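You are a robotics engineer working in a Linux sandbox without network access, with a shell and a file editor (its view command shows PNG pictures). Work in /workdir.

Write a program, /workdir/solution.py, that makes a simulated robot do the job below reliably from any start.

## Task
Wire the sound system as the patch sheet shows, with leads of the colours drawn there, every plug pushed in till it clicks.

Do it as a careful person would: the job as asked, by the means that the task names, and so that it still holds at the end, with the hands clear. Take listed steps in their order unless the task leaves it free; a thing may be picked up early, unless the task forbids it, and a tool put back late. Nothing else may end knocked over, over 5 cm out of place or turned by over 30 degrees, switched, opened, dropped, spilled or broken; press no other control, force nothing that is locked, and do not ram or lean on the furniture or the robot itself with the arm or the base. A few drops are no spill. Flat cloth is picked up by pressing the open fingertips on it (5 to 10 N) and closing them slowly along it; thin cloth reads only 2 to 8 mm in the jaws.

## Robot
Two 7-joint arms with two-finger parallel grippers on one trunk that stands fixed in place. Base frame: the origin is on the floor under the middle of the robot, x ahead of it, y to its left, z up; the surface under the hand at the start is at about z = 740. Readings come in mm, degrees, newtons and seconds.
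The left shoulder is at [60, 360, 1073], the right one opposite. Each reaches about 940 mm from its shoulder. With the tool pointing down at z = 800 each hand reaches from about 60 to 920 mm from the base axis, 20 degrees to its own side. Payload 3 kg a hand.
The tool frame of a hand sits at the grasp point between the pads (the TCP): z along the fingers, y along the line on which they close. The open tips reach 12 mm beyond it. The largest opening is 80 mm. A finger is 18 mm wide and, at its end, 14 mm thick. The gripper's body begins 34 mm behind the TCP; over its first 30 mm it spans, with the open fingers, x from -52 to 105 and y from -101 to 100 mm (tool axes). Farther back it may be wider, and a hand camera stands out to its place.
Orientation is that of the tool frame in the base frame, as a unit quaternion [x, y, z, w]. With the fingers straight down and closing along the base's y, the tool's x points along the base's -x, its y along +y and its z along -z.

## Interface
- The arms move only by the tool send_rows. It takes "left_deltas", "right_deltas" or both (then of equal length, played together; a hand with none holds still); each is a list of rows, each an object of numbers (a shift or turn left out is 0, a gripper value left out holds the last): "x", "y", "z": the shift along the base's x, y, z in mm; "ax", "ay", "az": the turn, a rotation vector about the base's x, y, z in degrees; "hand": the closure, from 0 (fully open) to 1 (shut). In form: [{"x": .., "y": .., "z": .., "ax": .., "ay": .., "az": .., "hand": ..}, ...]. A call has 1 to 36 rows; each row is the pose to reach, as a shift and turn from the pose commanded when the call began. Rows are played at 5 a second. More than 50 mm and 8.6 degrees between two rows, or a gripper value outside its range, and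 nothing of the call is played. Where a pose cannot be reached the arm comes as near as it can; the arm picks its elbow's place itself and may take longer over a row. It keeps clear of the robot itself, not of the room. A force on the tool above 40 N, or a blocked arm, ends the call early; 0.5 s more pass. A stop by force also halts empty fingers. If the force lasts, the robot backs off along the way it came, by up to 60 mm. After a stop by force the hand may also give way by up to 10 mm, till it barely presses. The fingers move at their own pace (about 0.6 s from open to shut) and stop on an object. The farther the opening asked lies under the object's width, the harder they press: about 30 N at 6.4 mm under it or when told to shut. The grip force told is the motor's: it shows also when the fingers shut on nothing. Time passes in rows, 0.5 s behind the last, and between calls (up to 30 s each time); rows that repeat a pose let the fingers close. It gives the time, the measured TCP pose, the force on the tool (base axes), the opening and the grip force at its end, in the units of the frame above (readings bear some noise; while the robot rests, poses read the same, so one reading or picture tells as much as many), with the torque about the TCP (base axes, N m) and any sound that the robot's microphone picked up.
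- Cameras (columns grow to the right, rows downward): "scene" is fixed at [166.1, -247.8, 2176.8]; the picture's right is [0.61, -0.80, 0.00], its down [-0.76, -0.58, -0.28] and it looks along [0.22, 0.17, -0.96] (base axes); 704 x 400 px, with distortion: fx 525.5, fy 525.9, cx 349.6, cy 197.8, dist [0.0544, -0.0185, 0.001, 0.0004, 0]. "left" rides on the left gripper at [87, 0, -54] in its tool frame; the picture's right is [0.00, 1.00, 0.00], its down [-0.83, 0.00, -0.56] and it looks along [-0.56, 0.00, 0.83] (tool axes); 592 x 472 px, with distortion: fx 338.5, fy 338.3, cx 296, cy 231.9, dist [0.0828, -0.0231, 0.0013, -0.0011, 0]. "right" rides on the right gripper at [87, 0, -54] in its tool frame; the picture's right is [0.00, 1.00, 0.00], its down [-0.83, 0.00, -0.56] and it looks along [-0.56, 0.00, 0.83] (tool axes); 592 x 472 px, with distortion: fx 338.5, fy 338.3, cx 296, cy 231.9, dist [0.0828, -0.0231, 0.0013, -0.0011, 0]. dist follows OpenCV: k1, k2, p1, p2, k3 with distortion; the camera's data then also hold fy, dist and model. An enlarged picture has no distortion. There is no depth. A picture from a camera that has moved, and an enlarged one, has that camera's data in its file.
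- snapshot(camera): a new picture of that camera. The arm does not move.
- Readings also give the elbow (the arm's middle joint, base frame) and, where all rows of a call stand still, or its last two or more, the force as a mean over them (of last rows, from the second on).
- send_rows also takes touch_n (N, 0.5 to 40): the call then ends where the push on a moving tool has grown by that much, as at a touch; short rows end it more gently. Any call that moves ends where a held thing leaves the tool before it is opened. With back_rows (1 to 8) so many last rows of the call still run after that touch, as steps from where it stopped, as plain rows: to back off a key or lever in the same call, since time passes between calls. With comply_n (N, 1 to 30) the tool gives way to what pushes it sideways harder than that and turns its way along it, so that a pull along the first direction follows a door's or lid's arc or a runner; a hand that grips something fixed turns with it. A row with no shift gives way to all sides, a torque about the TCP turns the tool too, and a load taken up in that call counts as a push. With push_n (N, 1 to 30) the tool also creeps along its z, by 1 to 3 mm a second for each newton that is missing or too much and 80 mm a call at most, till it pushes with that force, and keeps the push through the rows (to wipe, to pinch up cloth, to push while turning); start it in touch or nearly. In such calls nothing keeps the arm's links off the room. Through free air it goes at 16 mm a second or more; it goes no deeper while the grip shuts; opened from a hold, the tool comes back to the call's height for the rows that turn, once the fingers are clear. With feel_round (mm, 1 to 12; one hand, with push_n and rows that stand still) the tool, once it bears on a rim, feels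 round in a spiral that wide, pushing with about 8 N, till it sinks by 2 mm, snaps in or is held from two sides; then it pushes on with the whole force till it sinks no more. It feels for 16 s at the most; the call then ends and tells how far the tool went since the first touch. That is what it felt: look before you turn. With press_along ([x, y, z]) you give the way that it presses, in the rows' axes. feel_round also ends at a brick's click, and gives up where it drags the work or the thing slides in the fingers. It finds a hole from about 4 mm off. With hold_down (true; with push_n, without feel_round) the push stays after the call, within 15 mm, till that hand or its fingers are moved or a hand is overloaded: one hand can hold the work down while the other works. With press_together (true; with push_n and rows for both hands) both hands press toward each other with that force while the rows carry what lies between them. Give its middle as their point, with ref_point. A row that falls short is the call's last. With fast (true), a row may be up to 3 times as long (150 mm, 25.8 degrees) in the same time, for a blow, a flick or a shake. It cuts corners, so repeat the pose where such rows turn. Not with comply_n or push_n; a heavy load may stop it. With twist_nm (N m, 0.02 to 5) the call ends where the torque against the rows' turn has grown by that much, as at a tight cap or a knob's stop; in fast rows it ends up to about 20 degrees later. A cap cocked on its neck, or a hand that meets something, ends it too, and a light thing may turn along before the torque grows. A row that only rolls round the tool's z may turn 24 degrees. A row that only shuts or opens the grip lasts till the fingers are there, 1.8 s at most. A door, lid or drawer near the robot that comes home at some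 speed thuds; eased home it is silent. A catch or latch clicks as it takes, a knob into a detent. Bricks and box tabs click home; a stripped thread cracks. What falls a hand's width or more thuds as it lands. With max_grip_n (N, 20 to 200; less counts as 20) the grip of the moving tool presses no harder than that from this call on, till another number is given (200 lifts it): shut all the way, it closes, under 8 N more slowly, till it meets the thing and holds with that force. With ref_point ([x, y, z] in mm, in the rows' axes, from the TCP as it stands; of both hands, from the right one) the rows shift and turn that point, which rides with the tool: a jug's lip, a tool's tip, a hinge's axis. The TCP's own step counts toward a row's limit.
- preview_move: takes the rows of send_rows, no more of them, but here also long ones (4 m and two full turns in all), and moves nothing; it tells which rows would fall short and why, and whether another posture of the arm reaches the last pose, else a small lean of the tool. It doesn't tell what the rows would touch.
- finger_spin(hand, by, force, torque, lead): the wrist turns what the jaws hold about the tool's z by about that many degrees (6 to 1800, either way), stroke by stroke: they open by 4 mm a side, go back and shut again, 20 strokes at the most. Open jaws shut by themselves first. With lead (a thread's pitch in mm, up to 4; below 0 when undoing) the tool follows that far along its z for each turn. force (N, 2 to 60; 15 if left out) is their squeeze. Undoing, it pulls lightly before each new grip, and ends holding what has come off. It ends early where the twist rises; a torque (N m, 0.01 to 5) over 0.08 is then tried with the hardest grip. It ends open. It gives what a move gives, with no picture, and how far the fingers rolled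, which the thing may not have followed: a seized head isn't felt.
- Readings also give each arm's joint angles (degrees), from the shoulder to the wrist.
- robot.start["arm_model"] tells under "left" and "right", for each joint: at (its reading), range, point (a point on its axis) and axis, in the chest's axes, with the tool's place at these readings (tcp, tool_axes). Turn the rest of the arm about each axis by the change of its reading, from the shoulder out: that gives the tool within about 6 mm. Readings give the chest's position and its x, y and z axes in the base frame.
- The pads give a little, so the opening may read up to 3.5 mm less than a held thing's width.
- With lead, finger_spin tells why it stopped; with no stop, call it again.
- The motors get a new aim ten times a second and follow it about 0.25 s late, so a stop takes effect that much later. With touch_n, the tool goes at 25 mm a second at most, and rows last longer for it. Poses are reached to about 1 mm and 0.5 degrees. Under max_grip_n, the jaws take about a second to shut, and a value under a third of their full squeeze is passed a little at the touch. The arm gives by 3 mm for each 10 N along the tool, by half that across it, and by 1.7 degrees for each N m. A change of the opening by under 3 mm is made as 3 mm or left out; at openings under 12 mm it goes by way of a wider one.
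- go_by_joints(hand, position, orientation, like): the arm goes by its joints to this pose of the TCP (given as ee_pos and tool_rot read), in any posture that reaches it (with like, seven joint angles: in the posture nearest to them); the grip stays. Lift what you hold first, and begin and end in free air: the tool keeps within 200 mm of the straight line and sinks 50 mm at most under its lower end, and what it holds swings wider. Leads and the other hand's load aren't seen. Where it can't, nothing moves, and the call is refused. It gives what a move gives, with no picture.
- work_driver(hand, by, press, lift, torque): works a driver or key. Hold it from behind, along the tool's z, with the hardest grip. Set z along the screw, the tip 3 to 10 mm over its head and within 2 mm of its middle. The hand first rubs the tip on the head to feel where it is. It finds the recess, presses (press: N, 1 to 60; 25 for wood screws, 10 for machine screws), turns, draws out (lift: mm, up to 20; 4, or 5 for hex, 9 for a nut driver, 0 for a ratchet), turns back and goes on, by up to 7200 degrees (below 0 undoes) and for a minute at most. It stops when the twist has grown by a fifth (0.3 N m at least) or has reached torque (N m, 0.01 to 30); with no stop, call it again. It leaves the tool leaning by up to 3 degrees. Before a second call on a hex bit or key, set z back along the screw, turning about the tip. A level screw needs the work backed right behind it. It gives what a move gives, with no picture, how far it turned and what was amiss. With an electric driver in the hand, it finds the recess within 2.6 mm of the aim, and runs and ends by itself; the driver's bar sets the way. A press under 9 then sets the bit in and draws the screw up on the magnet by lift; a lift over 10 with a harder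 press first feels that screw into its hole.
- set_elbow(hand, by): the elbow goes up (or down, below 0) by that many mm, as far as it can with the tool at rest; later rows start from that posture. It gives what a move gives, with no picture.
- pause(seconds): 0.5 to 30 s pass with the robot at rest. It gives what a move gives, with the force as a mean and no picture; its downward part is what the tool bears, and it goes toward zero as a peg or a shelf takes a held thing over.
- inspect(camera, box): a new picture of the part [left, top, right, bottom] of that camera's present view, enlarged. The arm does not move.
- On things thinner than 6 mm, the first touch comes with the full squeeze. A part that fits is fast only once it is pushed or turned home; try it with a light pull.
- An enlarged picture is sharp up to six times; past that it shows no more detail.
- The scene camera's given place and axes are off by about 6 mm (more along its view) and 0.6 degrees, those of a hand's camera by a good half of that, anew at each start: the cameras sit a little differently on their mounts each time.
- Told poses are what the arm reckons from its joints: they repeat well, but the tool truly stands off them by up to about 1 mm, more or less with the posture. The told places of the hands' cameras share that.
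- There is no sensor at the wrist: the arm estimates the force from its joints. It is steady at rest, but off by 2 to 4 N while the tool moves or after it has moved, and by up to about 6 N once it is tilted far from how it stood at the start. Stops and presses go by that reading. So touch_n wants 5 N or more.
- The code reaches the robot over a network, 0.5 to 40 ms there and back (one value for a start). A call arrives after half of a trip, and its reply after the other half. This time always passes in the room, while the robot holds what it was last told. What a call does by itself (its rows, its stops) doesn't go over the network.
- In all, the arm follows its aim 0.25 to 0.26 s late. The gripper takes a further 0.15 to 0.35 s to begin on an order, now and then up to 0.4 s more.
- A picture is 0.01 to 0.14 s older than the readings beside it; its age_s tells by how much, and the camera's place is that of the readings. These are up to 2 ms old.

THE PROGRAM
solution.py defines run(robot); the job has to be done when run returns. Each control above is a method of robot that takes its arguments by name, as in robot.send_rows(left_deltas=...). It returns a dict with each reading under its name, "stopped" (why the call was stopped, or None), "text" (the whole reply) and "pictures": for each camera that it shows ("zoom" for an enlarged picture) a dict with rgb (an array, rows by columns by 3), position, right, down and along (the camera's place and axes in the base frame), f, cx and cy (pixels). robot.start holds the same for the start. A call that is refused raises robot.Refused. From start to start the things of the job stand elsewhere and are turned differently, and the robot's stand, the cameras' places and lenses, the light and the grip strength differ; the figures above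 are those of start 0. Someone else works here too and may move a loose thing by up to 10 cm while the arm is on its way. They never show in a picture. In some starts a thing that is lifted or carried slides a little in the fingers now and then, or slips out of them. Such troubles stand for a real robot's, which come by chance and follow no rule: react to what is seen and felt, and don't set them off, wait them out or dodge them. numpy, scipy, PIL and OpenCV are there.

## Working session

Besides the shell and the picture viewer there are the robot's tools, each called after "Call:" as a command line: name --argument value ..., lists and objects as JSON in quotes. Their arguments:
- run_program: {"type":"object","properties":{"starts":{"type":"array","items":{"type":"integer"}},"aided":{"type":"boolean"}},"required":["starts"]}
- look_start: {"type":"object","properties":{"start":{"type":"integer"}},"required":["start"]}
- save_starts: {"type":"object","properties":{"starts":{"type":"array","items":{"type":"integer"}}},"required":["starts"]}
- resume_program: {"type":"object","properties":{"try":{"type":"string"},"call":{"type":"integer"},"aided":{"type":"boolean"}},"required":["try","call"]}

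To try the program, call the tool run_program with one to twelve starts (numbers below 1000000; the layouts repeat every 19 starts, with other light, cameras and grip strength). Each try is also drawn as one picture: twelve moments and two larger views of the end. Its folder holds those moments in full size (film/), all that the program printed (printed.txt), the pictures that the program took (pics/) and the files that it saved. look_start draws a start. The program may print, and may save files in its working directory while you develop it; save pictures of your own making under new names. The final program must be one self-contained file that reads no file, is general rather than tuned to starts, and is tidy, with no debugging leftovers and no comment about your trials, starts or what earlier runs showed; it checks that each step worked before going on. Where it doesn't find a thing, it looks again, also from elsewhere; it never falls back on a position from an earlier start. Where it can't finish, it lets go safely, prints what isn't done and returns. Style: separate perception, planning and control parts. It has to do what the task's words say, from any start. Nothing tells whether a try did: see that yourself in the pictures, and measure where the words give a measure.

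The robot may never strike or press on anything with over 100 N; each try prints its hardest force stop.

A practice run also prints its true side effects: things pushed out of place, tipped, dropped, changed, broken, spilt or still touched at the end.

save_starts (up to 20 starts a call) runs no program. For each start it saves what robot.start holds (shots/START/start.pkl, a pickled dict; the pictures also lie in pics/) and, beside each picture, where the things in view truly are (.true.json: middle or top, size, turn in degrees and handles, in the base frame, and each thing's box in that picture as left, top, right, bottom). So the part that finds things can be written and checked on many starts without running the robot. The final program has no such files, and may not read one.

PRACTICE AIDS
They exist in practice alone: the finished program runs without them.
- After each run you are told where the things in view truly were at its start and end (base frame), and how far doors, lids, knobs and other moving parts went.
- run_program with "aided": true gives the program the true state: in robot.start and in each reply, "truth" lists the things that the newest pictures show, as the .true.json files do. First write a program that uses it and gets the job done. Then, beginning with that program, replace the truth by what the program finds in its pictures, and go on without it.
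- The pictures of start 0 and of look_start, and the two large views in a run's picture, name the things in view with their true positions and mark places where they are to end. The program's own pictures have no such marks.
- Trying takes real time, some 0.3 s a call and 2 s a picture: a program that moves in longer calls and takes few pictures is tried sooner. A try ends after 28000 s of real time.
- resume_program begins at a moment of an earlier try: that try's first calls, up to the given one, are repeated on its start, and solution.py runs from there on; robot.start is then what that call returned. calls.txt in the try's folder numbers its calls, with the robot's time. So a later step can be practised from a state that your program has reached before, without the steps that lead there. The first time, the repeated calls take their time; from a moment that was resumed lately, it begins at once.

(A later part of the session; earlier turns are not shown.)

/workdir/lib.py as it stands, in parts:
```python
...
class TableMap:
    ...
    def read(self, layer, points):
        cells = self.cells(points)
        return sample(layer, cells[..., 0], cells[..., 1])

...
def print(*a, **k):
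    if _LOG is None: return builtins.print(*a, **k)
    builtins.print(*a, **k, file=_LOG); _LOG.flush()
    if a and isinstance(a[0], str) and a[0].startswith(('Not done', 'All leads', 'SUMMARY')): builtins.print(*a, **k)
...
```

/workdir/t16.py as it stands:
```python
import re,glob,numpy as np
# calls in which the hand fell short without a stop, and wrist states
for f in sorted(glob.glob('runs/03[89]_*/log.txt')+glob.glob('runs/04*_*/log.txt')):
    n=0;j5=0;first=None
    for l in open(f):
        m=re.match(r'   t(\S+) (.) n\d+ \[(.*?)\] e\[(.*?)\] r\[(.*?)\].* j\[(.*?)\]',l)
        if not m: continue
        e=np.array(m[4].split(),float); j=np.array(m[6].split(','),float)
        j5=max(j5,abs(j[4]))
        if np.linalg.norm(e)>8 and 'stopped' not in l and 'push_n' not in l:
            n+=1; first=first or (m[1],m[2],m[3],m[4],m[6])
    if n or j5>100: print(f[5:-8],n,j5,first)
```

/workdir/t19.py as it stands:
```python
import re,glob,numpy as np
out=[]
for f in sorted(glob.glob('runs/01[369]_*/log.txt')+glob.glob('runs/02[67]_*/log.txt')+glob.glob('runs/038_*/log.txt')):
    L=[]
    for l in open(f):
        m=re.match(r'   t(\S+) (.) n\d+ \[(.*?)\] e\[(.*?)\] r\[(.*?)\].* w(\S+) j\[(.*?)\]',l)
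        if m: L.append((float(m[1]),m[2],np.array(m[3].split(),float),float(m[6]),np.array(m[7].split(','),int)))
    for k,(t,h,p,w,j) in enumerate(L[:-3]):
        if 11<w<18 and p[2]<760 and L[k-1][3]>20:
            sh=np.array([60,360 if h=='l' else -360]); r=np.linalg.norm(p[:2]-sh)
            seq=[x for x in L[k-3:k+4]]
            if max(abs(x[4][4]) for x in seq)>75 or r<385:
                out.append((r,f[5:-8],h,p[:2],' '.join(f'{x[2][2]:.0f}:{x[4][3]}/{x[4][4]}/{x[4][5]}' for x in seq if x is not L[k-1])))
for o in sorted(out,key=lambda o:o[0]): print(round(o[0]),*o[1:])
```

Call:
run_program --starts '[191,210,177,178,179,182,183,186,188,193,194,176]'

```text
start 191: the program ran to its end; ended at 712 s after 349 calls; force stops 0; side effects: none; picture: runs/039_start191/film.png
truly, at the start (base frame, mm): jack lead middle [287.0, 397.0, 743.0]; jack plug middle [433.0, 378.0, 748.0], turned -109.0 degrees; jack plug middle [402.0, 332.0, 748.0], turned -104.0 degrees; jack lead middle [345.0, 232.0, 743.0]; jack plug middle [484.0, 274.0, 748.0], turned -82.0 degrees; jack plug middle [483.0, 206.0, 748.0], turned -88.0 degrees; jack lead middle [341.0, 72.0, 743.0]; jack plug middle [463.0, 145.0, 748.0], turned -73.0 degrees; jack plug middle [483.0, 80.0, 748.0], turned -73.0 degrees; jack lead middle [334.0, -42.0, 743.0]; jack plug middle [475.0, -22.0, 748.0], turned -96.0 degrees; jack plug middle [469.0, -90.0, 748.0], turned -96.0 degrees; jack lead middle [368.0, -165.0, 743.0]; jack plug middle [508.0, -137.0, 748.0], turned -93.0 degrees; jack plug middle [505.0, -205.0, 748.0], turned -93.0 degrees; jack lead middle [392.0, -297.0, 743.0]
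truly, at the end (base frame, mm): jack lead middle [449.0, 286.0, 765.0]; jack plug middle [584.0, 350.0, 787.0], turned -90.0 degrees; jack plug middle [584.0, 228.0, 786.0], turned -90.0 degrees; jack lead middle [449.0, 244.0, 764.0]; jack plug middle [584.0, 305.0, 786.0], turned -90.0 degrees; jack plug middle [584.0, 183.0, 786.0], turned -90.0 degrees; jack lead middle [456.0, 32.0, 764.0]; jack plug middle [584.0, 137.0, 786.0], turned -90.0 degrees; jack plug middle [584.0, -75.0, 786.0], turned -90.0 degrees; jack lead middle [457.0, -14.0, 762.0]; jack plug middle [584.0, 92.0, 786.0], turned -90.0 degrees; jack plug middle [584.0, -120.0, 786.0], turned -90.0 degrees; jack lead middle [484.0, -121.0, 774.0]; jack plug middle [584.0, 47.0, 786.0], turned -90.0 degrees; jack plug middle [583.0, -290.0, 787.0], turned -90.0 degrees; jack lead middle [485.0, -167.0, 772.0]
All leads are wired.
SUMMARY {'STEP': 12, 'SCAN': 12, 'FETCH': 0, 'MISSED': 0, 'PUSH': 12, 'snap': 12, 'RESEAT': 0, 'SNAG': 0, 'TRACK': 0, 'pop': 0, 'thud': 0} real 1388

start 210: the program ran to its end; ended at 712 s after 345 calls; force stops 0; side effects: none; picture: runs/039_start210/film.png
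truly, at the start (base frame, mm): jack lead middle [287.0, 398.0, 743.0]; jack plug middle [433.0, 378.0, 748.0], turned -109.0 degrees; jack plug middle [402.0, 332.0, 748.0], turned -104.0 degrees; jack lead middle [345.0, 232.0, 743.0]; jack plug middle [484.0, 274.0, 748.0], turned -82.0 degrees; jack plug middle [483.0, 207.0, 748.0], turned -88.0 degrees; jack lead middle [341.0, 72.0, 743.0]; jack plug middle [463.0, 146.0, 748.0], turned -73.0 degrees; jack plug middle [483.0, 81.0, 748.0], turned -73.0 degrees; jack lead middle [334.0, -42.0, 743.0]; jack plug middle [475.0, -22.0, 748.0], turned -96.0 degrees; jack plug middle [469.0, -90.0, 748.0], turned -96.0 degrees; jack lead middle [368.0, -165.0, 743.0]; jack plug middle [508.0, -137.0, 748.0], turned -93.0 degrees; jack plug middle [505.0, -205.0, 748.0], turned -93.0 degrees; jack lead middle [392.0, -297.0, 743.0]
truly, at the end (base frame, mm): jack lead middle [449.0, 286.0, 766.0]; jack plug middle [584.0, 350.0, 786.0], turned -90.0 degrees; jack plug middle [584.0, 228.0, 786.0], turned -90.0 degrees; jack lead middle [449.0, 247.0, 764.0]; jack plug middle [584.0, 305.0, 786.0], turned -90.0 degrees; jack plug middle [584.0, 183.0, 786.0], turned -90.0 degrees; jack lead middle [456.0, 32.0, 764.0]; jack plug middle [584.0, 138.0, 786.0], turned -90.0 degrees; jack plug middle [584.0, -74.0, 786.0], turned -90.0 degrees; jack lead middle [457.0, -14.0, 763.0]; jack plug middle [584.0, 93.0, 786.0], turned -90.0 degrees; jack plug middle [584.0, -119.0, 786.0], turned -91.0 degrees; jack lead middle [484.0, -121.0, 774.0]; jack plug middle [584.0, 47.0, 786.0], turned -90.0 degrees; jack plug middle [584.0, -290.0, 787.0], turned -90.0 degrees; jack lead middle [485.0, -166.0, 772.0]
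All leads are wired.
SUMMARY {'STEP': 12, 'SCAN': 12, 'FETCH': 0, 'MISSED': 0, 'PUSH': 12, 'snap': 12, 'RESEAT': 0, 'SNAG': 0, 'TRACK': 0, 'pop': 0, 'thud': 0} real 1376

start 177: the program ran to its end; ended at 906 s after 435 calls; force stops 0; side effects: none; picture: runs/039_start177/film.png
truly, at the start (base frame, mm): jack lead middle [284.0, 192.0, 743.0]; jack plug middle [424.0, 217.0, 748.0], turned -94.0 degrees; jack plug middle [420.0, 149.0, 748.0], turned -94.0 degrees; jack lead middle [393.0, 94.0, 743.0]; jack plug middle [529.0, 135.0, 748.0], turned -84.0 degrees; jack plug middle [533.0, 74.0, 748.0], turned -85.0 degrees; jack lead middle [365.0, 30.0, 745.0]; jack plug middle [511.0, 7.0, 748.0], turned -105.0 degrees; jack plug middle [477.0, -44.0, 748.0], turned -108.0 degrees; jack lead middle [329.0, -99.0, 743.0]; jack plug middle [472.0, -101.0, 748.0], turned -105.0 degrees; jack plug middle [454.0, -167.0, 748.0], turned -105.0 degrees; jack lead middle [332.0, -258.0, 743.0]; jack plug middle [474.0, -242.0, 748.0], turned -98.0 degrees; jack plug middle [464.0, -310.0, 748.0], turned -98.0 degrees; jack lead middle [363.0, -379.0, 743.0]
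truly, at the end (base frame, mm): jack lead middle [449.0, 145.0, 766.0]; jack plug middle [584.0, 211.0, 787.0], turned -90.0 degrees; jack plug middle [584.0, 83.0, 786.0], turned -90.0 degrees; jack lead middle [449.0, 193.0, 764.0]; jack plug middle [584.0, 256.0, 786.0], turned -90.0 degrees; jack plug middle [584.0, 128.0, 786.0], turned -90.0 degrees; jack lead middle [458.0, -107.0, 761.0]; jack plug middle [584.0, -8.0, 786.0], turned -90.0 degrees; jack plug middle [584.0, -220.0, 786.0], turned -90.0 degrees; jack lead middle [489.0, -64.0, 773.0]; jack plug middle [584.0, -175.0, 786.0], turned -91.0 degrees; jack plug middle [584.0, 37.0, 786.0], turned -90.0 degrees; jack lead middle [484.0, -222.0, 773.0]; jack plug middle [584.0, -53.0, 786.0], turned -89.0 degrees; jack plug middle [584.0, -390.0, 787.0], turned -90.0 degrees; jack lead middle [485.0, -267.0, 770.0]
All leads are wired.
SUMMARY {'STEP': 16, 'SCAN': 19, 'FETCH': 4, 'MISSED': 0, 'PUSH': 12, 'snap': 12, 'RESEAT': 0, 'SNAG': 0, 'TRACK': 1, 'pop': 0, 'thud': 0} real 1714

start 178: the program ran to its end; ended at 816 s after 383 calls; force stops 0; side effects: none; picture: runs/039_start178/film.png
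truly, at the start (base frame, mm): jack lead middle [327.0, 319.0, 743.0]; jack plug middle [469.0, 306.0, 748.0], turned -109.0 degrees; jack plug middle [447.0, 242.0, 748.0], turned -109.0 degrees; jack lead middle [348.0, 88.0, 745.0]; jack plug middle [467.0, 170.0, 748.0], turned -66.0 degrees; jack plug middle [484.0, 113.0, 748.0], turned -66.0 degrees; jack lead middle [375.0, 18.0, 745.0]; jack plug middle [514.0, 52.0, 748.0], turned -86.0 degrees; jack plug middle [513.0, -4.0, 748.0], turned -88.0 degrees; jack lead middle [377.0, -118.0, 743.0]; jack plug middle [517.0, -91.0, 748.0], turned -93.0 degrees; jack plug middle [514.0, -159.0, 748.0], turned -93.0 degrees; jack lead middle [304.0, -318.0, 743.0]; jack plug middle [418.0, -232.0, 748.0], turned -67.0 degrees; jack plug middle [445.0, -294.0, 748.0], turned -67.0 degrees; jack lead middle [339.0, -418.0, 743.0]
truly, at the end (base frame, mm): jack lead middle [449.0, 189.0, 765.0]; jack plug middle [584.0, 250.0, 786.0], turned -90.0 degrees; jack plug middle [584.0, 128.0, 786.0], turned -90.0 degrees; jack lead middle [449.0, 142.0, 764.0]; jack plug middle [584.0, 205.0, 786.0], turned -90.0 degrees; jack plug middle [584.0, 83.0, 786.0], turned -90.0 degrees; jack lead middle [462.0, -119.0, 763.0]; jack plug middle [584.0, -7.0, 786.0], turned -90.0 degrees; jack plug middle [584.0, -219.0, 786.0], turned -90.0 degrees; jack lead middle [470.0, -85.0, 766.0]; jack plug middle [584.0, 38.0, 786.0], turned -90.0 degrees; jack plug middle [584.0, -174.0, 786.0], turned -90.0 degrees; jack lead middle [508.0, -222.0, 784.0]; jack plug middle [584.0, -390.0, 786.0], turned -91.0 degrees; jack plug middle [584.0, -53.0, 787.0], turned -89.0 degrees; jack lead middle [485.0, -267.0, 772.0]
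All leads are wired.
SUMMARY {'STEP': 14, 'SCAN': 14, 'FETCH': 2, 'MISSED': 0, 'PUSH': 12, 'snap': 12, 'RESEAT': 0, 'SNAG': 0, 'TRACK': 0, 'pop': 0, 'thud': 0} real 1603

start 179: the program ran to its end; ended at 702 s after 348 calls; force stops 0; side effects: none; picture: runs/039_start179/film.png
truly, at the start (base frame, mm): jack lead middle [319.0, 366.0, 743.0]; jack plug middle [452.0, 315.0, 748.0], turned -125.0 degrees; jack plug middle [413.0, 259.0, 748.0], turned -125.0 degrees; jack lead middle [356.0, 156.0, 743.0]; jack plug middle [494.0, 189.0, 748.0], turned -90.0 degrees; jack plug middle [494.0, 121.0, 748.0], turned -90.0 degrees; jack lead middle [381.0, 43.0, 743.0]; jack plug middle [522.0, 64.0, 748.0], turned -95.0 degrees; jack plug middle [516.0, -4.0, 748.0], turned -95.0 degrees; jack lead middle [376.0, -80.0, 743.0]; jack plug middle [518.0, -72.0, 748.0], turned -101.0 degrees; jack plug middle [505.0, -139.0, 748.0], turned -101.0 degrees; jack lead middle [336.0, -179.0, 743.0]; jack plug middle [476.0, -202.0, 748.0], turned -113.0 degrees; jack plug middle [450.0, -264.0, 748.0], turned -113.0 degrees; jack lead middle [344.0, -406.0, 743.0]
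truly, at the end (base frame, mm): jack lead middle [446.0, 234.0, 765.0]; jack plug middle [578.0, 306.0, 786.0], turned -85.0 degrees; jack plug middle [584.0, 178.0, 786.0], turned -90.0 degrees; jack lead middle [448.0, 192.0, 764.0]; jack plug middle [582.0, 261.0, 786.0], turned -86.0 degrees; jack plug middle [584.0, 132.0, 786.0], turned -90.0 degrees; jack lead middle [457.0, -52.0, 765.0]; jack plug middle [584.0, 42.0, 786.0], turned -90.0 degrees; jack plug middle [584.0, -170.0, 786.0], turned -90.0 degrees; jack lead middle [458.0, -30.0, 765.0]; jack plug middle [584.0, 87.0, 786.0], turned -90.0 degrees; jack plug middle [584.0, -125.0, 786.0], turned -90.0 degrees; jack lead middle [484.0, -171.0, 774.0]; jack plug middle [584.0, -3.0, 786.0], turned -90.0 degrees; jack plug middle [583.0, -340.0, 787.0], turned -90.0 degrees; jack lead middle [484.0, -216.0, 772.0]
All leads are wired.
SUMMARY {'STEP': 12, 'SCAN': 12, 'FETCH': 0, 'MISSED': 0, 'PUSH': 12, 'snap': 12, 'RESEAT': 0, 'SNAG': 0, 'TRACK': 2, 'pop': 0, 'thud': 0} real 1384

start 182: the program ran to its end; ended at 761 s after 366 calls; force stops 0; side effects: none; picture: runs/039_start182/film.png
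truly, at the start (base frame, mm): jack lead middle [495.0, 441.0, 743.0]; jack plug middle [627.0, 387.0, 748.0], turned -126.0 degrees; jack plug middle [588.0, 332.0, 748.0], turned -126.0 degrees; jack lead middle [442.0, 204.0, 743.0]; jack plug middle [578.0, 247.0, 748.0], turned -86.0 degrees; jack plug middle [582.0, 179.0, 748.0], turned -86.0 degrees; jack lead middle [489.0, 108.0, 743.0]; jack plug middle [632.0, 108.0, 748.0], turned -104.0 degrees; jack plug middle [615.0, 42.0, 748.0], turned -104.0 degrees; jack lead middle [489.0, -88.0, 743.0]; jack plug middle [614.0, -19.0, 748.0], turned -75.0 degrees; jack plug middle [632.0, -85.0, 748.0], turned -75.0 degrees; jack lead middle [454.0, -328.0, 743.0]; jack plug middle [544.0, -217.0, 748.0], turned -53.0 degrees; jack plug middle [585.0, -271.0, 748.0], turned -53.0 degrees; jack lead middle [486.0, -451.0, 743.0]
truly, at the end (base frame, mm): jack lead middle [549.0, 238.0, 766.0]; jack plug middle [684.0, 300.0, 787.0], turned -90.0 degrees; jack plug middle [684.0, 178.0, 786.0], turned -90.0 degrees; jack lead middle [549.0, 195.0, 764.0]; jack plug middle [684.0, 255.0, 786.0], turned -90.0 degrees; jack plug middle [684.0, 133.0, 786.0], turned -90.0 degrees; jack lead middle [558.0, -51.0, 765.0]; jack plug middle [684.0, 43.0, 786.0], turned -90.0 degrees; jack plug middle [684.0, -169.0, 786.0], turned -91.0 degrees; jack lead middle [558.0, -30.0, 763.0]; jack plug middle [684.0, 88.0, 786.0], turned -90.0 degrees; jack plug middle [684.0, -124.0, 786.0], turned -90.0 degrees; jack lead middle [588.0, -175.0, 774.0]; jack plug middle [684.0, -3.0, 786.0], turned -90.0 degrees; jack plug middle [682.0, -349.0, 786.0], turned -89.0 degrees; jack lead middle [587.0, -220.0, 775.0]
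All leads are wired.
SUMMARY {'STEP': 13, 'SCAN': 13, 'FETCH': 1, 'MISSED': 0, 'PUSH': 12, 'snap': 12, 'RESEAT': 0, 'SNAG': 0, 'TRACK': 0, 'pop': 0, 'thud': 0} real 1489

start 183: the program ran to its end; ended at 813 s after 390 calls; force stops 0; side effects: none; picture: runs/039_start183/film.png
truly, at the start (base frame, mm): jack lead middle [383.0, 409.0, 743.0]; jack plug middle [525.0, 407.0, 748.0], turned -105.0 degrees; jack plug middle [508.0, 341.0, 748.0], turned -105.0 degrees; jack lead middle [337.0, 174.0, 743.0]; jack plug middle [478.0, 195.0, 748.0], turned -95.0 degrees; jack plug middle [472.0, 128.0, 748.0], turned -95.0 degrees; jack lead middle [348.0, 40.0, 743.0]; jack plug middle [487.0, 68.0, 748.0], turned -93.0 degrees; jack plug middle [484.0, 0.0, 748.0], turned -93.0 degrees; jack lead middle [346.0, -139.0, 743.0]; jack plug middle [474.0, -77.0, 748.0], turned -78.0 degrees; jack plug middle [488.0, -144.0, 748.0], turned -78.0 degrees; jack lead middle [363.0, -307.0, 743.0]; jack plug middle [466.0, -208.0, 748.0], turned -59.0 degrees; jack plug middle [500.0, -268.0, 748.0], turned -60.0 degrees; jack lead middle [308.0, -384.0, 745.0]
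truly, at the end (base frame, mm): jack lead middle [497.0, 191.0, 779.0]; jack plug middle [584.0, 300.0, 787.0], turned -89.0 degrees; jack plug middle [584.0, 178.0, 787.0], turned -90.0 degrees; jack lead middle [449.0, 192.0, 764.0]; jack plug middle [584.0, 255.0, 786.0], turned -90.0 degrees; jack plug middle [584.0, 133.0, 786.0], turned -90.0 degrees; jack lead middle [457.0, -18.0, 763.0]; jack plug middle [584.0, 88.0, 786.0], turned -90.0 degrees; jack plug middle [584.0, -125.0, 786.0], turned -90.0 degrees; jack lead middle [456.0, -63.0, 764.0]; jack plug middle [584.0, 43.0, 786.0], turned -90.0 degrees; jack plug middle [584.0, -170.0, 786.0], turned -90.0 degrees; jack lead middle [484.0, -170.0, 773.0]; jack plug middle [584.0, -2.0, 786.0], turned -90.0 degrees; jack plug middle [584.0, -340.0, 786.0], turned -90.0 degrees; jack lead middle [488.0, -218.0, 783.0]
All leads are wired.
SUMMARY {'STEP': 14, 'SCAN': 14, 'FETCH': 2, 'MISSED': 0, 'PUSH': 12, 'snap': 12, 'RESEAT': 0, 'SNAG': 0, 'TRACK': 0, 'pop': 0, 'thud': 0} real 1603

start 186: the program ran to its end; ended at 848 s after 401 calls; force stops 0; side effects: none; picture: runs/039_start186/film.png
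truly, at the start (base frame, mm): jack lead middle [433.0, 254.0, 745.0]; jack plug middle [565.0, 307.0, 748.0], turned -80.0 degrees; jack plug middle [574.0, 239.0, 748.0], turned -81.0 degrees; jack lead middle [393.0, 187.0, 745.0]; jack plug middle [534.0, 184.0, 748.0], turned -106.0 degrees; jack plug middle [519.0, 115.0, 748.0], turned -106.0 degrees; jack lead middle [399.0, 43.0, 743.0]; jack plug middle [541.0, 37.0, 748.0], turned -106.0 degrees; jack plug middle [522.0, -28.0, 748.0], turned -106.0 degrees; jack lead middle [418.0, -119.0, 743.0]; jack plug middle [560.0, -123.0, 748.0], turned -105.0 degrees; jack plug middle [542.0, -188.0, 748.0], turned -105.0 degrees; jack lead middle [393.0, -238.0, 746.0]; jack plug middle [523.0, -226.0, 750.0], turned 103.0 degrees; jack plug middle [517.0, -297.0, 748.0], turned 60.0 degrees; jack lead middle [390.0, -364.0, 743.0]
truly, at the end (base frame, mm): jack lead middle [499.0, 183.0, 765.0]; jack plug middle [634.0, 250.0, 786.0], turned -90.0 degrees; jack plug middle [634.0, 128.0, 786.0], turned -90.0 degrees; jack lead middle [510.0, 121.0, 765.0]; jack plug middle [634.0, 205.0, 786.0], turned -90.0 degrees; jack plug middle [634.0, 83.0, 786.0], turned -90.0 degrees; jack lead middle [506.0, -67.0, 765.0]; jack plug middle [634.0, 38.0, 786.0], turned -90.0 degrees; jack plug middle [634.0, -174.0, 786.0], turned -90.0 degrees; jack lead middle [506.0, -114.0, 764.0]; jack plug middle [634.0, -7.0, 786.0], turned -90.0 degrees; jack plug middle [634.0, -219.0, 786.0], turned -90.0 degrees; jack lead middle [532.0, -226.0, 778.0]; jack plug middle [619.0, -399.0, 786.0], turned 92.0 degrees; jack plug middle [634.0, -52.0, 786.0], turned 90.0 degrees; jack lead middle [537.0, -272.0, 784.0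]
All leads are wired.
SUMMARY {'STEP': 15, 'SCAN': 15, 'FETCH': 3, 'MISSED': 0, 'PUSH': 12, 'snap': 12, 'RESEAT': 0, 'SNAG': 0, 'TRACK': 0, 'pop': 0, 'thud': 0} real 1723

start 188: the program ran to its end; ended at 942 s after 451 calls; force stops 0; side effects: none; picture: runs/039_start188/film.png
truly, at the start (base frame, mm): jack lead middle [489.0, 390.0, 746.0]; jack plug middle [589.0, 488.0, 748.0], turned -62.0 degrees; jack plug middle [632.0, 426.0, 748.0], turned -62.0 degrees; jack lead middle [430.0, 376.0, 744.0]; jack plug middle [564.0, 329.0, 748.0], turned -125.0 degrees; jack plug middle [527.0, 272.0, 748.0], turned -119.0 degrees; jack lead middle [492.0, 158.0, 743.0]; jack plug middle [625.0, 209.0, 748.0], turned -83.0 degrees; jack plug middle [633.0, 142.0, 748.0], turned -83.0 degrees; jack lead middle [418.0, 37.0, 743.0]; jack plug middle [552.0, 88.0, 748.0], turned -83.0 degrees; jack plug middle [560.0, 21.0, 748.0], turned -83.0 degrees; jack lead middle [480.0, -111.0, 745.0]; jack plug middle [616.0, -46.0, 748.0], turned -76.0 degrees; jack plug middle [613.0, -113.0, 748.0], turned -74.0 degrees; jack lead middle [460.0, -202.0, 745.0]
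truly, at the end (base frame, mm): jack lead middle [549.0, 388.0, 764.0]; jack plug middle [684.0, 450.0, 786.0], turned -90.0 degrees; jack plug middle [684.0, 327.0, 786.0], turned -90.0 degrees; jack lead middle [549.0, 343.0, 766.0]; jack plug middle [684.0, 405.0, 786.0], turned -90.0 degrees; jack plug middle [684.0, 282.0, 786.0], turned -90.0 degrees; jack lead middle [557.0, 97.0, 764.0]; jack plug middle [684.0, 192.0, 786.0], turned -90.0 degrees; jack plug middle [684.0, -19.0, 786.0], turned -91.0 degrees; jack lead middle [558.0, 119.0, 764.0]; jack plug middle [684.0, 237.0, 786.0], turned -90.0 degrees; jack plug middle [684.0, 25.0, 786.0], turned -90.0 degrees; jack lead middle [584.0, -22.0, 773.0]; jack plug middle [684.0, 147.0, 786.0], turned -90.0 degrees; jack plug middle [683.0, -190.0, 786.0], turned -90.0 degrees; jack lead middle [584.0, -67.0, 774.0]
All leads are wired.
SUMMARY {'STEP': 16, 'SCAN': 24, 'FETCH': 3, 'MISSED': 1, 'PUSH': 12, 'snap': 12, 'RESEAT': 0, 'SNAG': 0, 'TRACK': 0, 'pop': 0, 'thud': 0} real 1839

start 193: the program ran to its end; ended at 940 s after 435 calls; force stops 0; side effects: none; picture: runs/039_start193/film.png
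truly, at the start (base frame, mm): jack lead middle [383.0, 364.0, 743.0]; jack plug middle [523.0, 391.0, 748.0], turned -93.0 degrees; jack plug middle [519.0, 324.0, 748.0], turned -93.0 degrees; jack lead middle [351.0, 130.0, 744.0]; jack plug middle [456.0, 225.0, 748.0], turned -61.0 degrees; jack plug middle [489.0, 167.0, 748.0], turned -61.0 degrees; jack lead middle [336.0, 86.0, 744.0]; jack plug middle [476.0, 117.0, 748.0], turned -87.0 degrees; jack plug middle [472.0, 49.0, 748.0], turned -92.0 degrees; jack lead middle [303.0, -106.0, 743.0]; jack plug middle [422.0, -27.0, 748.0], turned -70.0 degrees; jack plug middle [445.0, -91.0, 748.0], turned -70.0 degrees; jack lead middle [385.0, -191.0, 743.0]; jack plug middle [524.0, -161.0, 748.0], turned -92.0 degrees; jack plug middle [522.0, -229.0, 748.0], turned -92.0 degrees; jack lead middle [373.0, -309.0, 743.0]
truly, at the end (base frame, mm): jack lead middle [449.0, 239.0, 765.0]; jack plug middle [584.0, 300.0, 786.0], turned -90.0 degrees; jack plug middle [584.0, 177.0, 786.0], turned -90.0 degrees; jack lead middle [449.0, 191.0, 764.0]; jack plug middle [584.0, 255.0, 786.0], turned -90.0 degrees; jack plug middle [584.0, 132.0, 786.0], turned -90.0 degrees; jack lead middle [460.0, -54.0, 761.0]; jack plug middle [584.0, 42.0, 786.0], turned -90.0 degrees; jack plug middle [584.0, -170.0, 786.0], turned -90.0 degrees; jack lead middle [509.0, -53.0, 770.0]; jack plug middle [584.0, -125.0, 786.0], turned -90.0 degrees; jack plug middle [584.0, 87.0, 786.0], turned -89.0 degrees; jack lead middle [486.0, -174.0, 768.0]; jack plug middle [584.0, -3.0, 786.0], turned -90.0 degrees; jack plug middle [580.0, -346.0, 786.0], turned -89.0 degrees; jack lead middle [488.0, -215.0, 771.0]
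All leads are wired.
SUMMARY {'STEP': 16, 'SCAN': 20, 'FETCH': 4, 'MISSED': 0, 'PUSH': 12, 'snap': 12, 'RESEAT': 0, 'SNAG': 0, 'TRACK': 2, 'pop': 0, 'thud': 0} real 1891

start 194: the program ran to its end; ended at 806 s after 376 calls; force stops 0; side effects: none; picture: runs/039_start194/film.png
truly, at the start (base frame, mm): jack lead middle [389.0, 439.0, 743.0]; jack plug middle [531.0, 428.0, 748.0], turned -108.0 degrees; jack plug middle [510.0, 363.0, 748.0], turned -108.0 degrees; jack lead middle [358.0, 330.0, 743.0]; jack plug middle [491.0, 279.0, 748.0], turned -125.0 degrees; jack plug middle [452.0, 223.0, 748.0], turned -125.0 degrees; jack lead middle [337.0, 137.0, 745.0]; jack plug middle [477.0, 134.0, 748.0], turned -104.0 degrees; jack plug middle [465.0, 71.0, 748.0], turned -107.0 degrees; jack lead middle [396.0, 46.0, 743.0]; jack plug middle [529.0, -2.0, 748.0], turned -124.0 degrees; jack plug middle [494.0, -59.0, 748.0], turned -125.0 degrees; jack lead middle [339.0, -202.0, 745.0]; jack plug middle [452.0, -131.0, 748.0], turned -76.0 degrees; jack plug middle [492.0, -206.0, 748.0], turned -82.0 degrees; jack lead middle [315.0, -233.0, 744.0]
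truly, at the end (base frame, mm): jack lead middle [449.0, 287.0, 766.0]; jack plug middle [584.0, 350.0, 787.0], turned -90.0 degrees; jack plug middle [584.0, 228.0, 786.0], turned -90.0 degrees; jack lead middle [449.0, 245.0, 764.0]; jack plug middle [584.0, 305.0, 786.0], turned -90.0 degrees; jack plug middle [584.0, 183.0, 786.0], turned -90.0 degrees; jack lead middle [457.0, 31.0, 763.0]; jack plug middle [584.0, 138.0, 786.0], turned -90.0 degrees; jack plug middle [584.0, -75.0, 786.0], turned -90.0 degrees; jack lead middle [457.0, -9.0, 762.0]; jack plug middle [584.0, 93.0, 786.0], turned -90.0 degrees; jack plug middle [584.0, -120.0, 786.0], turned -90.0 degrees; jack lead middle [484.0, -121.0, 774.0]; jack plug middle [584.0, 48.0, 786.0], turned -89.0 degrees; jack plug middle [584.0, -290.0, 786.0], turned -90.0 degrees; jack lead middle [488.0, -163.0, 773.0]
All leads are wired.
SUMMARY {'STEP': 13, 'SCAN': 21, 'FETCH': 1, 'MISSED': 0, 'PUSH': 12, 'snap': 12, 'RESEAT': 0, 'SNAG': 0, 'TRACK': 0, 'pop': 0, 'thud': 0} real 1560

start 176: the program ran to its end; ended at 756 s after 360 calls; force stops 0; side effects: none; picture: runs/039_start176/film.png
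truly, at the start (base frame, mm): jack lead middle [391.0, 347.0, 743.0]; jack plug middle [508.0, 427.0, 748.0], turned -69.0 degrees; jack plug middle [532.0, 364.0, 748.0], turned -69.0 degrees; jack lead middle [439.0, 210.0, 743.0]; jack plug middle [552.0, 298.0, 748.0], turned -66.0 degrees; jack plug middle [578.0, 236.0, 748.0], turned -65.0 degrees; jack lead middle [414.0, 60.0, 747.0]; jack plug middle [532.0, 137.0, 748.0], turned 131.0 degrees; jack plug middle [539.0, 82.0, 750.0], turned 89.0 degrees; jack lead middle [433.0, -5.0, 743.0]; jack plug middle [570.0, 33.0, 748.0], turned -86.0 degrees; jack plug middle [573.0, -35.0, 748.0], turned -93.0 degrees; jack lead middle [364.0, -131.0, 743.0]; jack plug middle [495.0, -86.0, 748.0], turned -85.0 degrees; jack plug middle [508.0, -157.0, 748.0], turned -89.0 degrees; jack lead middle [345.0, -244.0, 743.0]
truly, at the end (base frame, mm): jack lead middle [500.0, 306.0, 766.0]; jack plug middle [634.0, 359.0, 786.0], turned -90.0 degrees; jack plug middle [634.0, 233.0, 786.0], turned -90.0 degrees; jack lead middle [502.0, 324.0, 764.0]; jack plug middle [634.0, 404.0, 786.0], turned -90.0 degrees; jack plug middle [634.0, 277.0, 786.0], turned -90.0 degrees; jack lead middle [509.0, 48.0, 767.0]; jack plug middle [634.0, -69.0, 786.0], turned 89.0 degrees; jack plug middle [634.0, 142.0, 786.0], turned 90.0 degrees; jack lead middle [507.0, 71.0, 766.0]; jack plug middle [634.0, 187.0, 786.0], turned -90.0 degrees; jack plug middle [634.0, -24.0, 786.0], turned -90.0 degrees; jack lead middle [534.0, -74.0, 777.0]; jack plug middle [634.0, 97.0, 786.0], turned -90.0 degrees; jack plug middle [630.0, -249.0, 787.0], turned -93.0 degrees; jack lead middle [534.0, -119.0, 775.0]
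All leads are wired.
SUMMARY {'STEP': 12, 'SCAN': 16, 'FETCH': 0, 'MISSED': 0, 'PUSH': 12, 'snap': 12, 'RESEAT': 0, 'SNAG': 0, 'TRACK': 1, 'pop': 0, 'thud': 0} real 1471
```

```bash
cd /workdir; python3 t16.py; python3 t19.py | grep 039_ ; sed -i 's#runs/038_\*#runs/03[89]_*#' t19.py; python3 t19.py | grep 039_; grep -B8 -A3 "^MISSED" runs/039_start188/log.txt | cut -c1-200; grep -h "^TRACK" runs/039_start179/log.txt runs/039_start193/log.txt
```

```text
038_start164 0 112.0 None
038_start169 1 70.0 ('646.3', 'l', ' 613.1 -166.6  975.9', '-24.8  18.7  -6.5', '31, 65, 28, 33, -12, 102, 34')
038_start170 3 43.0 ('48.1', 'r', '718.3 -19.9 986.9', '-14.6 -27.2   5.2', '22, 65, 5, 25, 5, 111, 26')
038_start172 5 164.0 ('188.3', 'l', '560.9 227.9 852.6', '  2.3   0.9 -18.4', '11, 36, 9, 103, 163, -33, -150')
039_start178 1 114.0 ('805.9', 'r', ' 461.3  134.3 1028.2', ' 11.3 -54.6  -4.7', '164, -64, -92, 93, -45, 92, 76')
039_start188 1 71.0 ('683.5', 'l', ' 615.  -167.7  975.9', '-26.1  19.9  -6.6', '30, 68, 37, 28, -20, 104, 35')
039_start191 1 81.0 ('156.9', 'r', '380.2 342.8 975.9', '-49.3  43.1  -5.7', '73, 50, -9, 59, 16, 66, 119')
039_start193 1 91.0 ('925.3', 'r', ' 460.7  182.9 1028.2', '  22.3 -108.9   -8.7', '164, -64, -92, 92, -44, 93, 74')
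039_start210 1 64.0 ('158.5', 'r', '376.7 342.5 975.9', '-11.5   8.4  -1.3', '61, 69, -2, 24, 25, 96, 74')
337 039_start194 r [ 363.7 -214.6] 872:166/-5/28 804:164/-2/14 754:160/26/5 822:150/34/3 793:143/53/4 793:137/48/10
367 039_start178 r [ 405.8 -237.6] 872:169/8/6 804:164/45/-9 754:160/39/-20 822:150/32/4 793:146/35/1 793:139/31/7
380 039_start183 r [ 437.8 -396.6] 872:167/-10/7 804:159/58/-6 754:156/54/-20 822:132/25/16 794:128/27/14 794:121/26/19
383 039_start193 r [ 441.9 -384.1] 872:163/34/15 804:157/64/6 754:147/89/-1 822:132/25/16 792:128/28/14 792:120/27/20
383 039_start188 l [440.  410.2] 771:154/57/4 771:154/57/4 754:152/60/1 758:154/63/0 822:132/22/12 792:128/24/10
394 039_start191 l [452.9 388.1] 872:161/-31/16 804:155/-64/8 754:147/-81/0 822:149/-39/5 792:144/-45/3 792:137/-38/10
415 039_start193 r [ 473.9 -393.5] 872:160/-20/10 804:152/-62/2 754:142/-91/-4 822:152/-44/4 792:146/-51/1 792:135/-38/16
442 039_start178 r [ 501.8 -347.1] 771:143/75/2 771:143/75/2 754:140/83/1 758:144/114/1 822:138/30/13 792:133/34/11
   t262.7 l n6 [640.5 404.5 904.4] e[ 0.9  0.  -0.4] r[ 0.2 -0.   0. ] F[-0.3, -0.4, -0.2] w79.8 j[37, 22, -41, 125, 27, 32, -23]  
locate (0, 2) [0, 2] [-0.4 -0.1  0. ] -1.5
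   t264.4 l n5 [543.1 467.8 872. ] e[ 0.1 -0.2  0.4] r[ 0.1 -0.1 -0. ] F[-0.2, -2.0, -0.2] w0.0 j[46, 17, -52, 145, 30, 16, -2]  
   t265.4 l n2 [543.1 467.8 821. ] e[-0.2  0.6 -0.8] r[ 0.1 -0.1 -0. ] F[-0.1, -3.4, -0.4] w0.0 j[30, 24, -34, 142, 44, 10, -13]  
   t268.5 l n13 [543.1 467.8 771. ] e[ 0.3 -0.2 -0.9] r[ 0.1 -0.1 -0. ] F[-0.3, -0.8, -1.7] w0.0 j[18, 31, -20, 138, 54, 4, -22] {'touch_n': 9.0} 
   t269.2 l n1 [543.1 467.8 771. ] e[ 0.3 -0.2 -0.7] r[ 0.1 -0.1 -0. ] F[-0.4, -0.9, -1.8] w0.0 j[18, 31, -20, 138, 54, 4, -22] {'touch_n': 12.0} 
   t270.3 l n1 [543.1 467.8 771. ] e[ 0.3 -0.2 -0.7] r[ 0.1 -0.1 -0. ] F[-0.4, -0.9, -1.7] w28.1 j[18, 31, -20, 138, 54, 4, -22]  
   t271.3 l n6 [543.1 467.8 754.5] e[ 0.4  0.4 13.7] r[ 0.2 -0.1 -0. ] F[-1.7, -1.5, 0.0] w28.1 j[17, 31, -19, 138, 54, 4, -22] {'touch_n': 9.0} ["stopped in row 3 (left hand): the force on the tool c
MISSED 28.1 [ 0.4  0.4 13.7]
   t272.0 l n1 [543.5 468.2 768.2] e[ 0.1 -0.1  0. ] r[-0.1 -0.  -0. ] F[-1.6, -1.5, -0.4] w28.1 j[17, 31, -19, 138, 54, 4, -22]  
   t274.9 l n7 [531.5 468.2 828.2] e[-0.4 -0.6 -0.5] r[-0.1 -0.  -0. ] F[-1.5, -2.8, -0.4] w28.1 j[32, 21, -36, 145, 41, 10, -12] {'touch_n': 7.0} 
   t282.2 l n18 [498.1 468.2 995. ] e[-0.2 -0.9  0. ] r[-0.1 -0.  -0. ] F[-1.1, -0.9, -0.2] w50.2 j[113, 25, -124, 150, 29, 36, -4] {'touch_n': 7.0} 
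TRACK 0 (array([ 9.18, -0.89,  0.  ]), np.float64(1.5))
TRACK 0 (array([1.8 , 3.13, 0.  ]), np.float64(-3.25))
TRACK 3 (array([ 7.  , -0.18,  0.  ]), np.float64(0.0))
TRACK 3 (array([11.31, -5.4 ,  0.  ]), np.float64(5.25))
```

```bash
cd /workdir && grep -B7 -A9 "^PUSH (3, 2) False" runs/038_start165/log.txt | cut -c1-420; grep -h -o "left the tool[^\"']*\|slipped[^\"']*\|slid[^\"']*\|leaves the[^\"']*" runs/0[123]*/log.txt | sort | uniq -c | sort -rn | head
```

```text
   t720.0 r n13 [ 605.6 -274.2  771. ] e[ 0.6 -0.2  0. ] r[-0.2 -0.   0.1] F[0.5, 0.1, -1.4] w0.0 j[20, 32, -10, 130, -16, 10, 58] {'touch_n': 9.0} 
   t721.1 r n3 [ 595.4 -267.8  771. ] e[ 0.1  0.  -0.4] r[-0.2 -0.   0.1] F[2.9, 1.2, -0.4] w0.0 j[21, 31, -11, 132, -16, 10, 60] {'touch_n': 12.0} 
   t722.3 r n1 [ 595.4 -267.8  771. ] e[ 0.2  0.2 -0.3] r[-0.2 -0.   0.1] F[3.0, 1.5, -0.4] w27.9 j[21, 31, -11, 132, -16, 10, 60]  
   t724.0 r n6 [ 595.4 -267.8  754.5] e[ 0.6 -0.1  0.3] r[-0.3  0.   0.1] F[0.8, -0.5, 0.6] w27.9 j[21, 34, -12, 131, -16, 8, 60] {'touch_n': 9.0} 
   t725.1 r n1 [ 595.4 -267.8  754.5] e[ 0.7 -0.2  0.3] r[-0.3  0.   0.1] F[0.4, -0.5, 0.3] w15.0 j[21, 34, -12, 131, -16, 8, 60]  
   t726.5 r n4 [ 605.6 -274.2  758.8] e[0.2 0.2 0. ] r[-0.3  0.   0.1] F[0.0, -0.8, 0.3] w15.0 j[20, 34, -11, 129, -16, 9, 58] {'touch_n': 12.0} 
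   t733.8 r n16 [ 616.4 -396.4  822. ] e[-0.5 37.5  0.6] r[ 0.2 -0.5 -8.9] F[4.5, 5.8, -1.7] w15.0 j[-7, 24, 5, 134, -13, 10, 15] {'touch_n': 12.0} ["stopped in row 14 (right hand): the force on the tool changed by as much as was asked; the commanded pose now lies on the row's li"]
PUSH (3, 2) False False [-52.4  33.7  29.9] [-0.02  1.48 -0.11]
   t735.1 r n4 [ 600.9 -360.   822.6] e[ 1.6  2.  -0.7] r[ 0.2 -0.   0.5] F[5.6, 5.5, -1.7] w15.0 j[-7, 23, 5, 136, -13, 9, 15]  
   t735.9 r n1 [ 600.9 -360.   822.6] e[ 1.4  2.  -0.6] r[0.2 0.1 0.5] F[5.3, 5.4, -1.5] w15.0 j[-7, 23, 5, 136, -13, 9, 15]  
   t737.2 r n4 [ 565.4 -277.1  822. ] e[-0.7 -1.5 -1. ] r[-0.1  0.5  1. ] F[2.7, -0.2, -0.1] w14.7 j[22, 20, -13, 140, -16, 13, 57]  
   t737.9 r n1 [ 565.4 -277.1  805.5] e[-0.5 -0.8 -0.6] r[-0.   0.5  1.1] F[1.5, -0.7, 0.0] w14.7 j[22, 23, -13, 139, -16, 11, 57]  
   t740.3 r n13 [ 565.4 -277.1  755.5] e[ 0.  -0.9 19.1] r[0.1 0.5 1.1] F[2.7, -0.2, 3.5] w14.7 j[22, 28, -13, 138, -16, 7, 58] {'touch_n': 9.0} ["stopped in row 9 (right hand): the force on the tool changed by as much as was asked; the commanded pose now lies on the row's lin"]
   t741.9 r n1 [ 565.4 -278.   774.6] e[ 0.2  0.1 -0.1] r[-0.1  0.1 -0. ] F[0.6, -0.1, 0.1] w27.7 j[22, 28, -13, 138, -16, 7, 58]  
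   t744.9 r n7 [ 553.4 -278.   834.6] e[-0.8  0.4 -0.7] r[-0.  0.  0.] F[-0.8, -1.1, 0.2] w27.7 j[23, 16, -14, 142, -16, 14, 57] {'touch_n': 7.0} 
   t751.9 r n17 [ 521.3 -278.   995. ] e[-0.8 -0.2 -1.1] r[-0.1  0.  -0. ] F[-0.1, -1.1, -1.2] w49.7 j[24, -11, -13, 146, -17, 38, 55] {'touch_n': 7.0} 
   free (0, 0.05714285001158714)
      1 left the tool; the commanded pose is now the measured one
```

```bash
cd /workdir && grep -l "left the tool" runs/*/log.txt; grep -h -B3 -A6 "left the tool" runs/0[123]*/log.txt | cut -c1-260; python3 - <<'E'
# how far the plug sits from where it is expected at the click: shows slides in the fingers
import re,glob,numpy as np
for f in sorted(glob.glob('runs/02[67]_*/log.txt')+glob.glob('runs/03[89]_*/log.txt')):
    v=[np.array(m.split(),float) for m in re.findall(r'^PUSH \(.*?\) True True \[(.*?)\]',open(f).read(),re.M)]
    v=np.array(v); print(f[5:-8],np.abs(v).max(0), end=' | ')
E
```

```text
runs/016_start110/log.txt
   t507.9 r n11 [ 294.7 -486.4  995. ] e[ 18.8   0.4 -86.8] r[ 0.1 -0.1 -0.2] F[2.9, -0.2, -2.7] w18.6 j[18, -48, -59, 174, -60, 51, 77] {'touch_n': 7.0} ["stopped in row 3 (right hand): the force on the tool changed by as much as was asked; the commanded pose
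SNAG [ 313.5 -486.   908.2] [2.9, -0.2, -2.7]
   t509.5 r n9 [ 313.6 -566.   898.2] e[ 0.3 63.9  7.8] r[0. 0. 0.] F[5.4, 1.3, -4.4] w19.2 j[18, -46, -61, 172, -61, 50, 75] {'touch_n': 7.0} ["stopped in row 3 (right hand): the force on the tool changed by as much as was asked; the commanded pose now lies o
   t511.4 r n9 [ 294.4 -502.6  995. ] e[ 11.3   0.1 -55.2] r[0.2 0.  0.3] F[-1.9, -0.5, -1.6] w16.6 j[13, -55, -54, 172, -55, 58, 71] {'touch_n': 7.0} ['stopped in row 4 (right hand): the held thing left the tool; the commanded pose is now the measured one']
SNAG [ 305.7 -502.5  939.8] [-1.9, -0.5, -1.6]
   t513.2 r n12 [ 305.5 -392.5  929.8] e[  0.3 -79.5   7.1] r[0. 0. 0.] F[0.1, 0.3, 0.5] w16.6 j[23, -66, -60, 174, -62, 69, 82] {'touch_n': 7.0} ["right hand out of reach, approached as far as the arm can: row 4 (row 4: the arm would meet the robot's body; sh
   t516.1 r n6 [ 294.2 -472.   995. ] e[-0.6  0.3  0.1] r[0. 0. 0.] F[-0.8, -0.2, -1.5] w16.6 j[21, -74, -48, 171, -51, 79, 78] {'touch_n': 7.0} 
   t518.6 r n10 [ 480.2 -430.3 1069.1] e[-0.2  0.7  0.2] r[ 0.2 -0.   0.2] F[-3.7, 1.7, -1.3] w80.0 j[84, -45, -76, 120, -34, 101, 25]  
UNWIND right [84.3, -45.3, -76.0, 119.6, -34.2, 101.3, 24.6] [9.2, -5.6, -16.6, 122.5, -4.5, 87.5, -6.0] 521.5 [ 0.   0.3 -0.2]
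SCAN 32 2 [(3, 1)] [(626, -394, 3, 1.0), (491, -448, -27, 1.68), (505, -418, -35, 1.66)] -> [([0, -1], 25.0, 464), ([2, 1], 3.0, 416)] -10.0
026_start127 [6.4 2.8 0.9] | 026_start128 [21.2  8.3  0.8] | 026_start129 [3.7 8.6 3. ] | 026_start130 [13.8  2.1  0.7] | 026_start131 [3.9 1.4 0.8] | 026_start132 [4.3 1.  0.7] | 026_start133 [3.7 0.8 0.8] | 026_start134 [3.2 1.2 0.5] | 026_start135 [5.3 1.  0.7] | 026_start136 [4.9 1.8 0.9] | 026_start137 [5.5 1.6 0.8] | 026_start138 [12.2  2.7  0.5] | 027_start139 [20.4  1.2  0.4] | 027_start140 [6.1 2.  3.2] | 027_start141 [12.5 16.2  0.9] | 027_start142 [14.7  3.5  0.7] | 027_start143 [6.9 1.8 0.5] | 027_start144 [4.7 1.6 0.8] | 027_start145 [4.1 1.  0.8] | 027_start146 [3.9 1.2 0.7] | 027_start148 [38.5  7.1  1.1] | 027_start154 [4.1 0.7 0.6] | 027_start155 [3.1 0.8 1.1] | 027_start163 [4.5 1.1 0.5] | 038_start164 [3.9 0.7 0.5] | 038_start165 [4.7 1.6 1.5] | 038_start166 [20.4  8.2  0.5] | 038_start167 [3.8 1.9 1. ] | 038_start168 [14.7  1.2  0.7] | 038_start169 [3.8 1.4 0.6] | 038_start170 [3.4 1.3 0.8] | 038_start171 [4.6 0.7 0.8] | 038_start172 [4.5 1.2 0.7] | 038_start173 [4.2 1.4 0.9] | 038_start174 [17.8  7.1  0.5] | 038_start175 [4.2 1.6 0.9] | 039_start176 [11.2  1.7  0.5] | 039_start177 [17.6  3.   0.7] | 039_start178 [2.9 1.4 0.7] | 039_start179 [12.3  4.7  0.6] | 039_start182 [4.1 1.2 0.5] | 039_start183 [4.  0.9 0.6] | 039_start186 [5.1 1.2 1. ] | 039_start188 [5.1 1.1 0.6] | 039_start191 [5.3 1.  0.7] | 039_start193 [20.7  6.4  0.7] | 039_start194 [3.5 0.8 1. ] | 039_start210 [5.9 0.9 0.9] | 
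```

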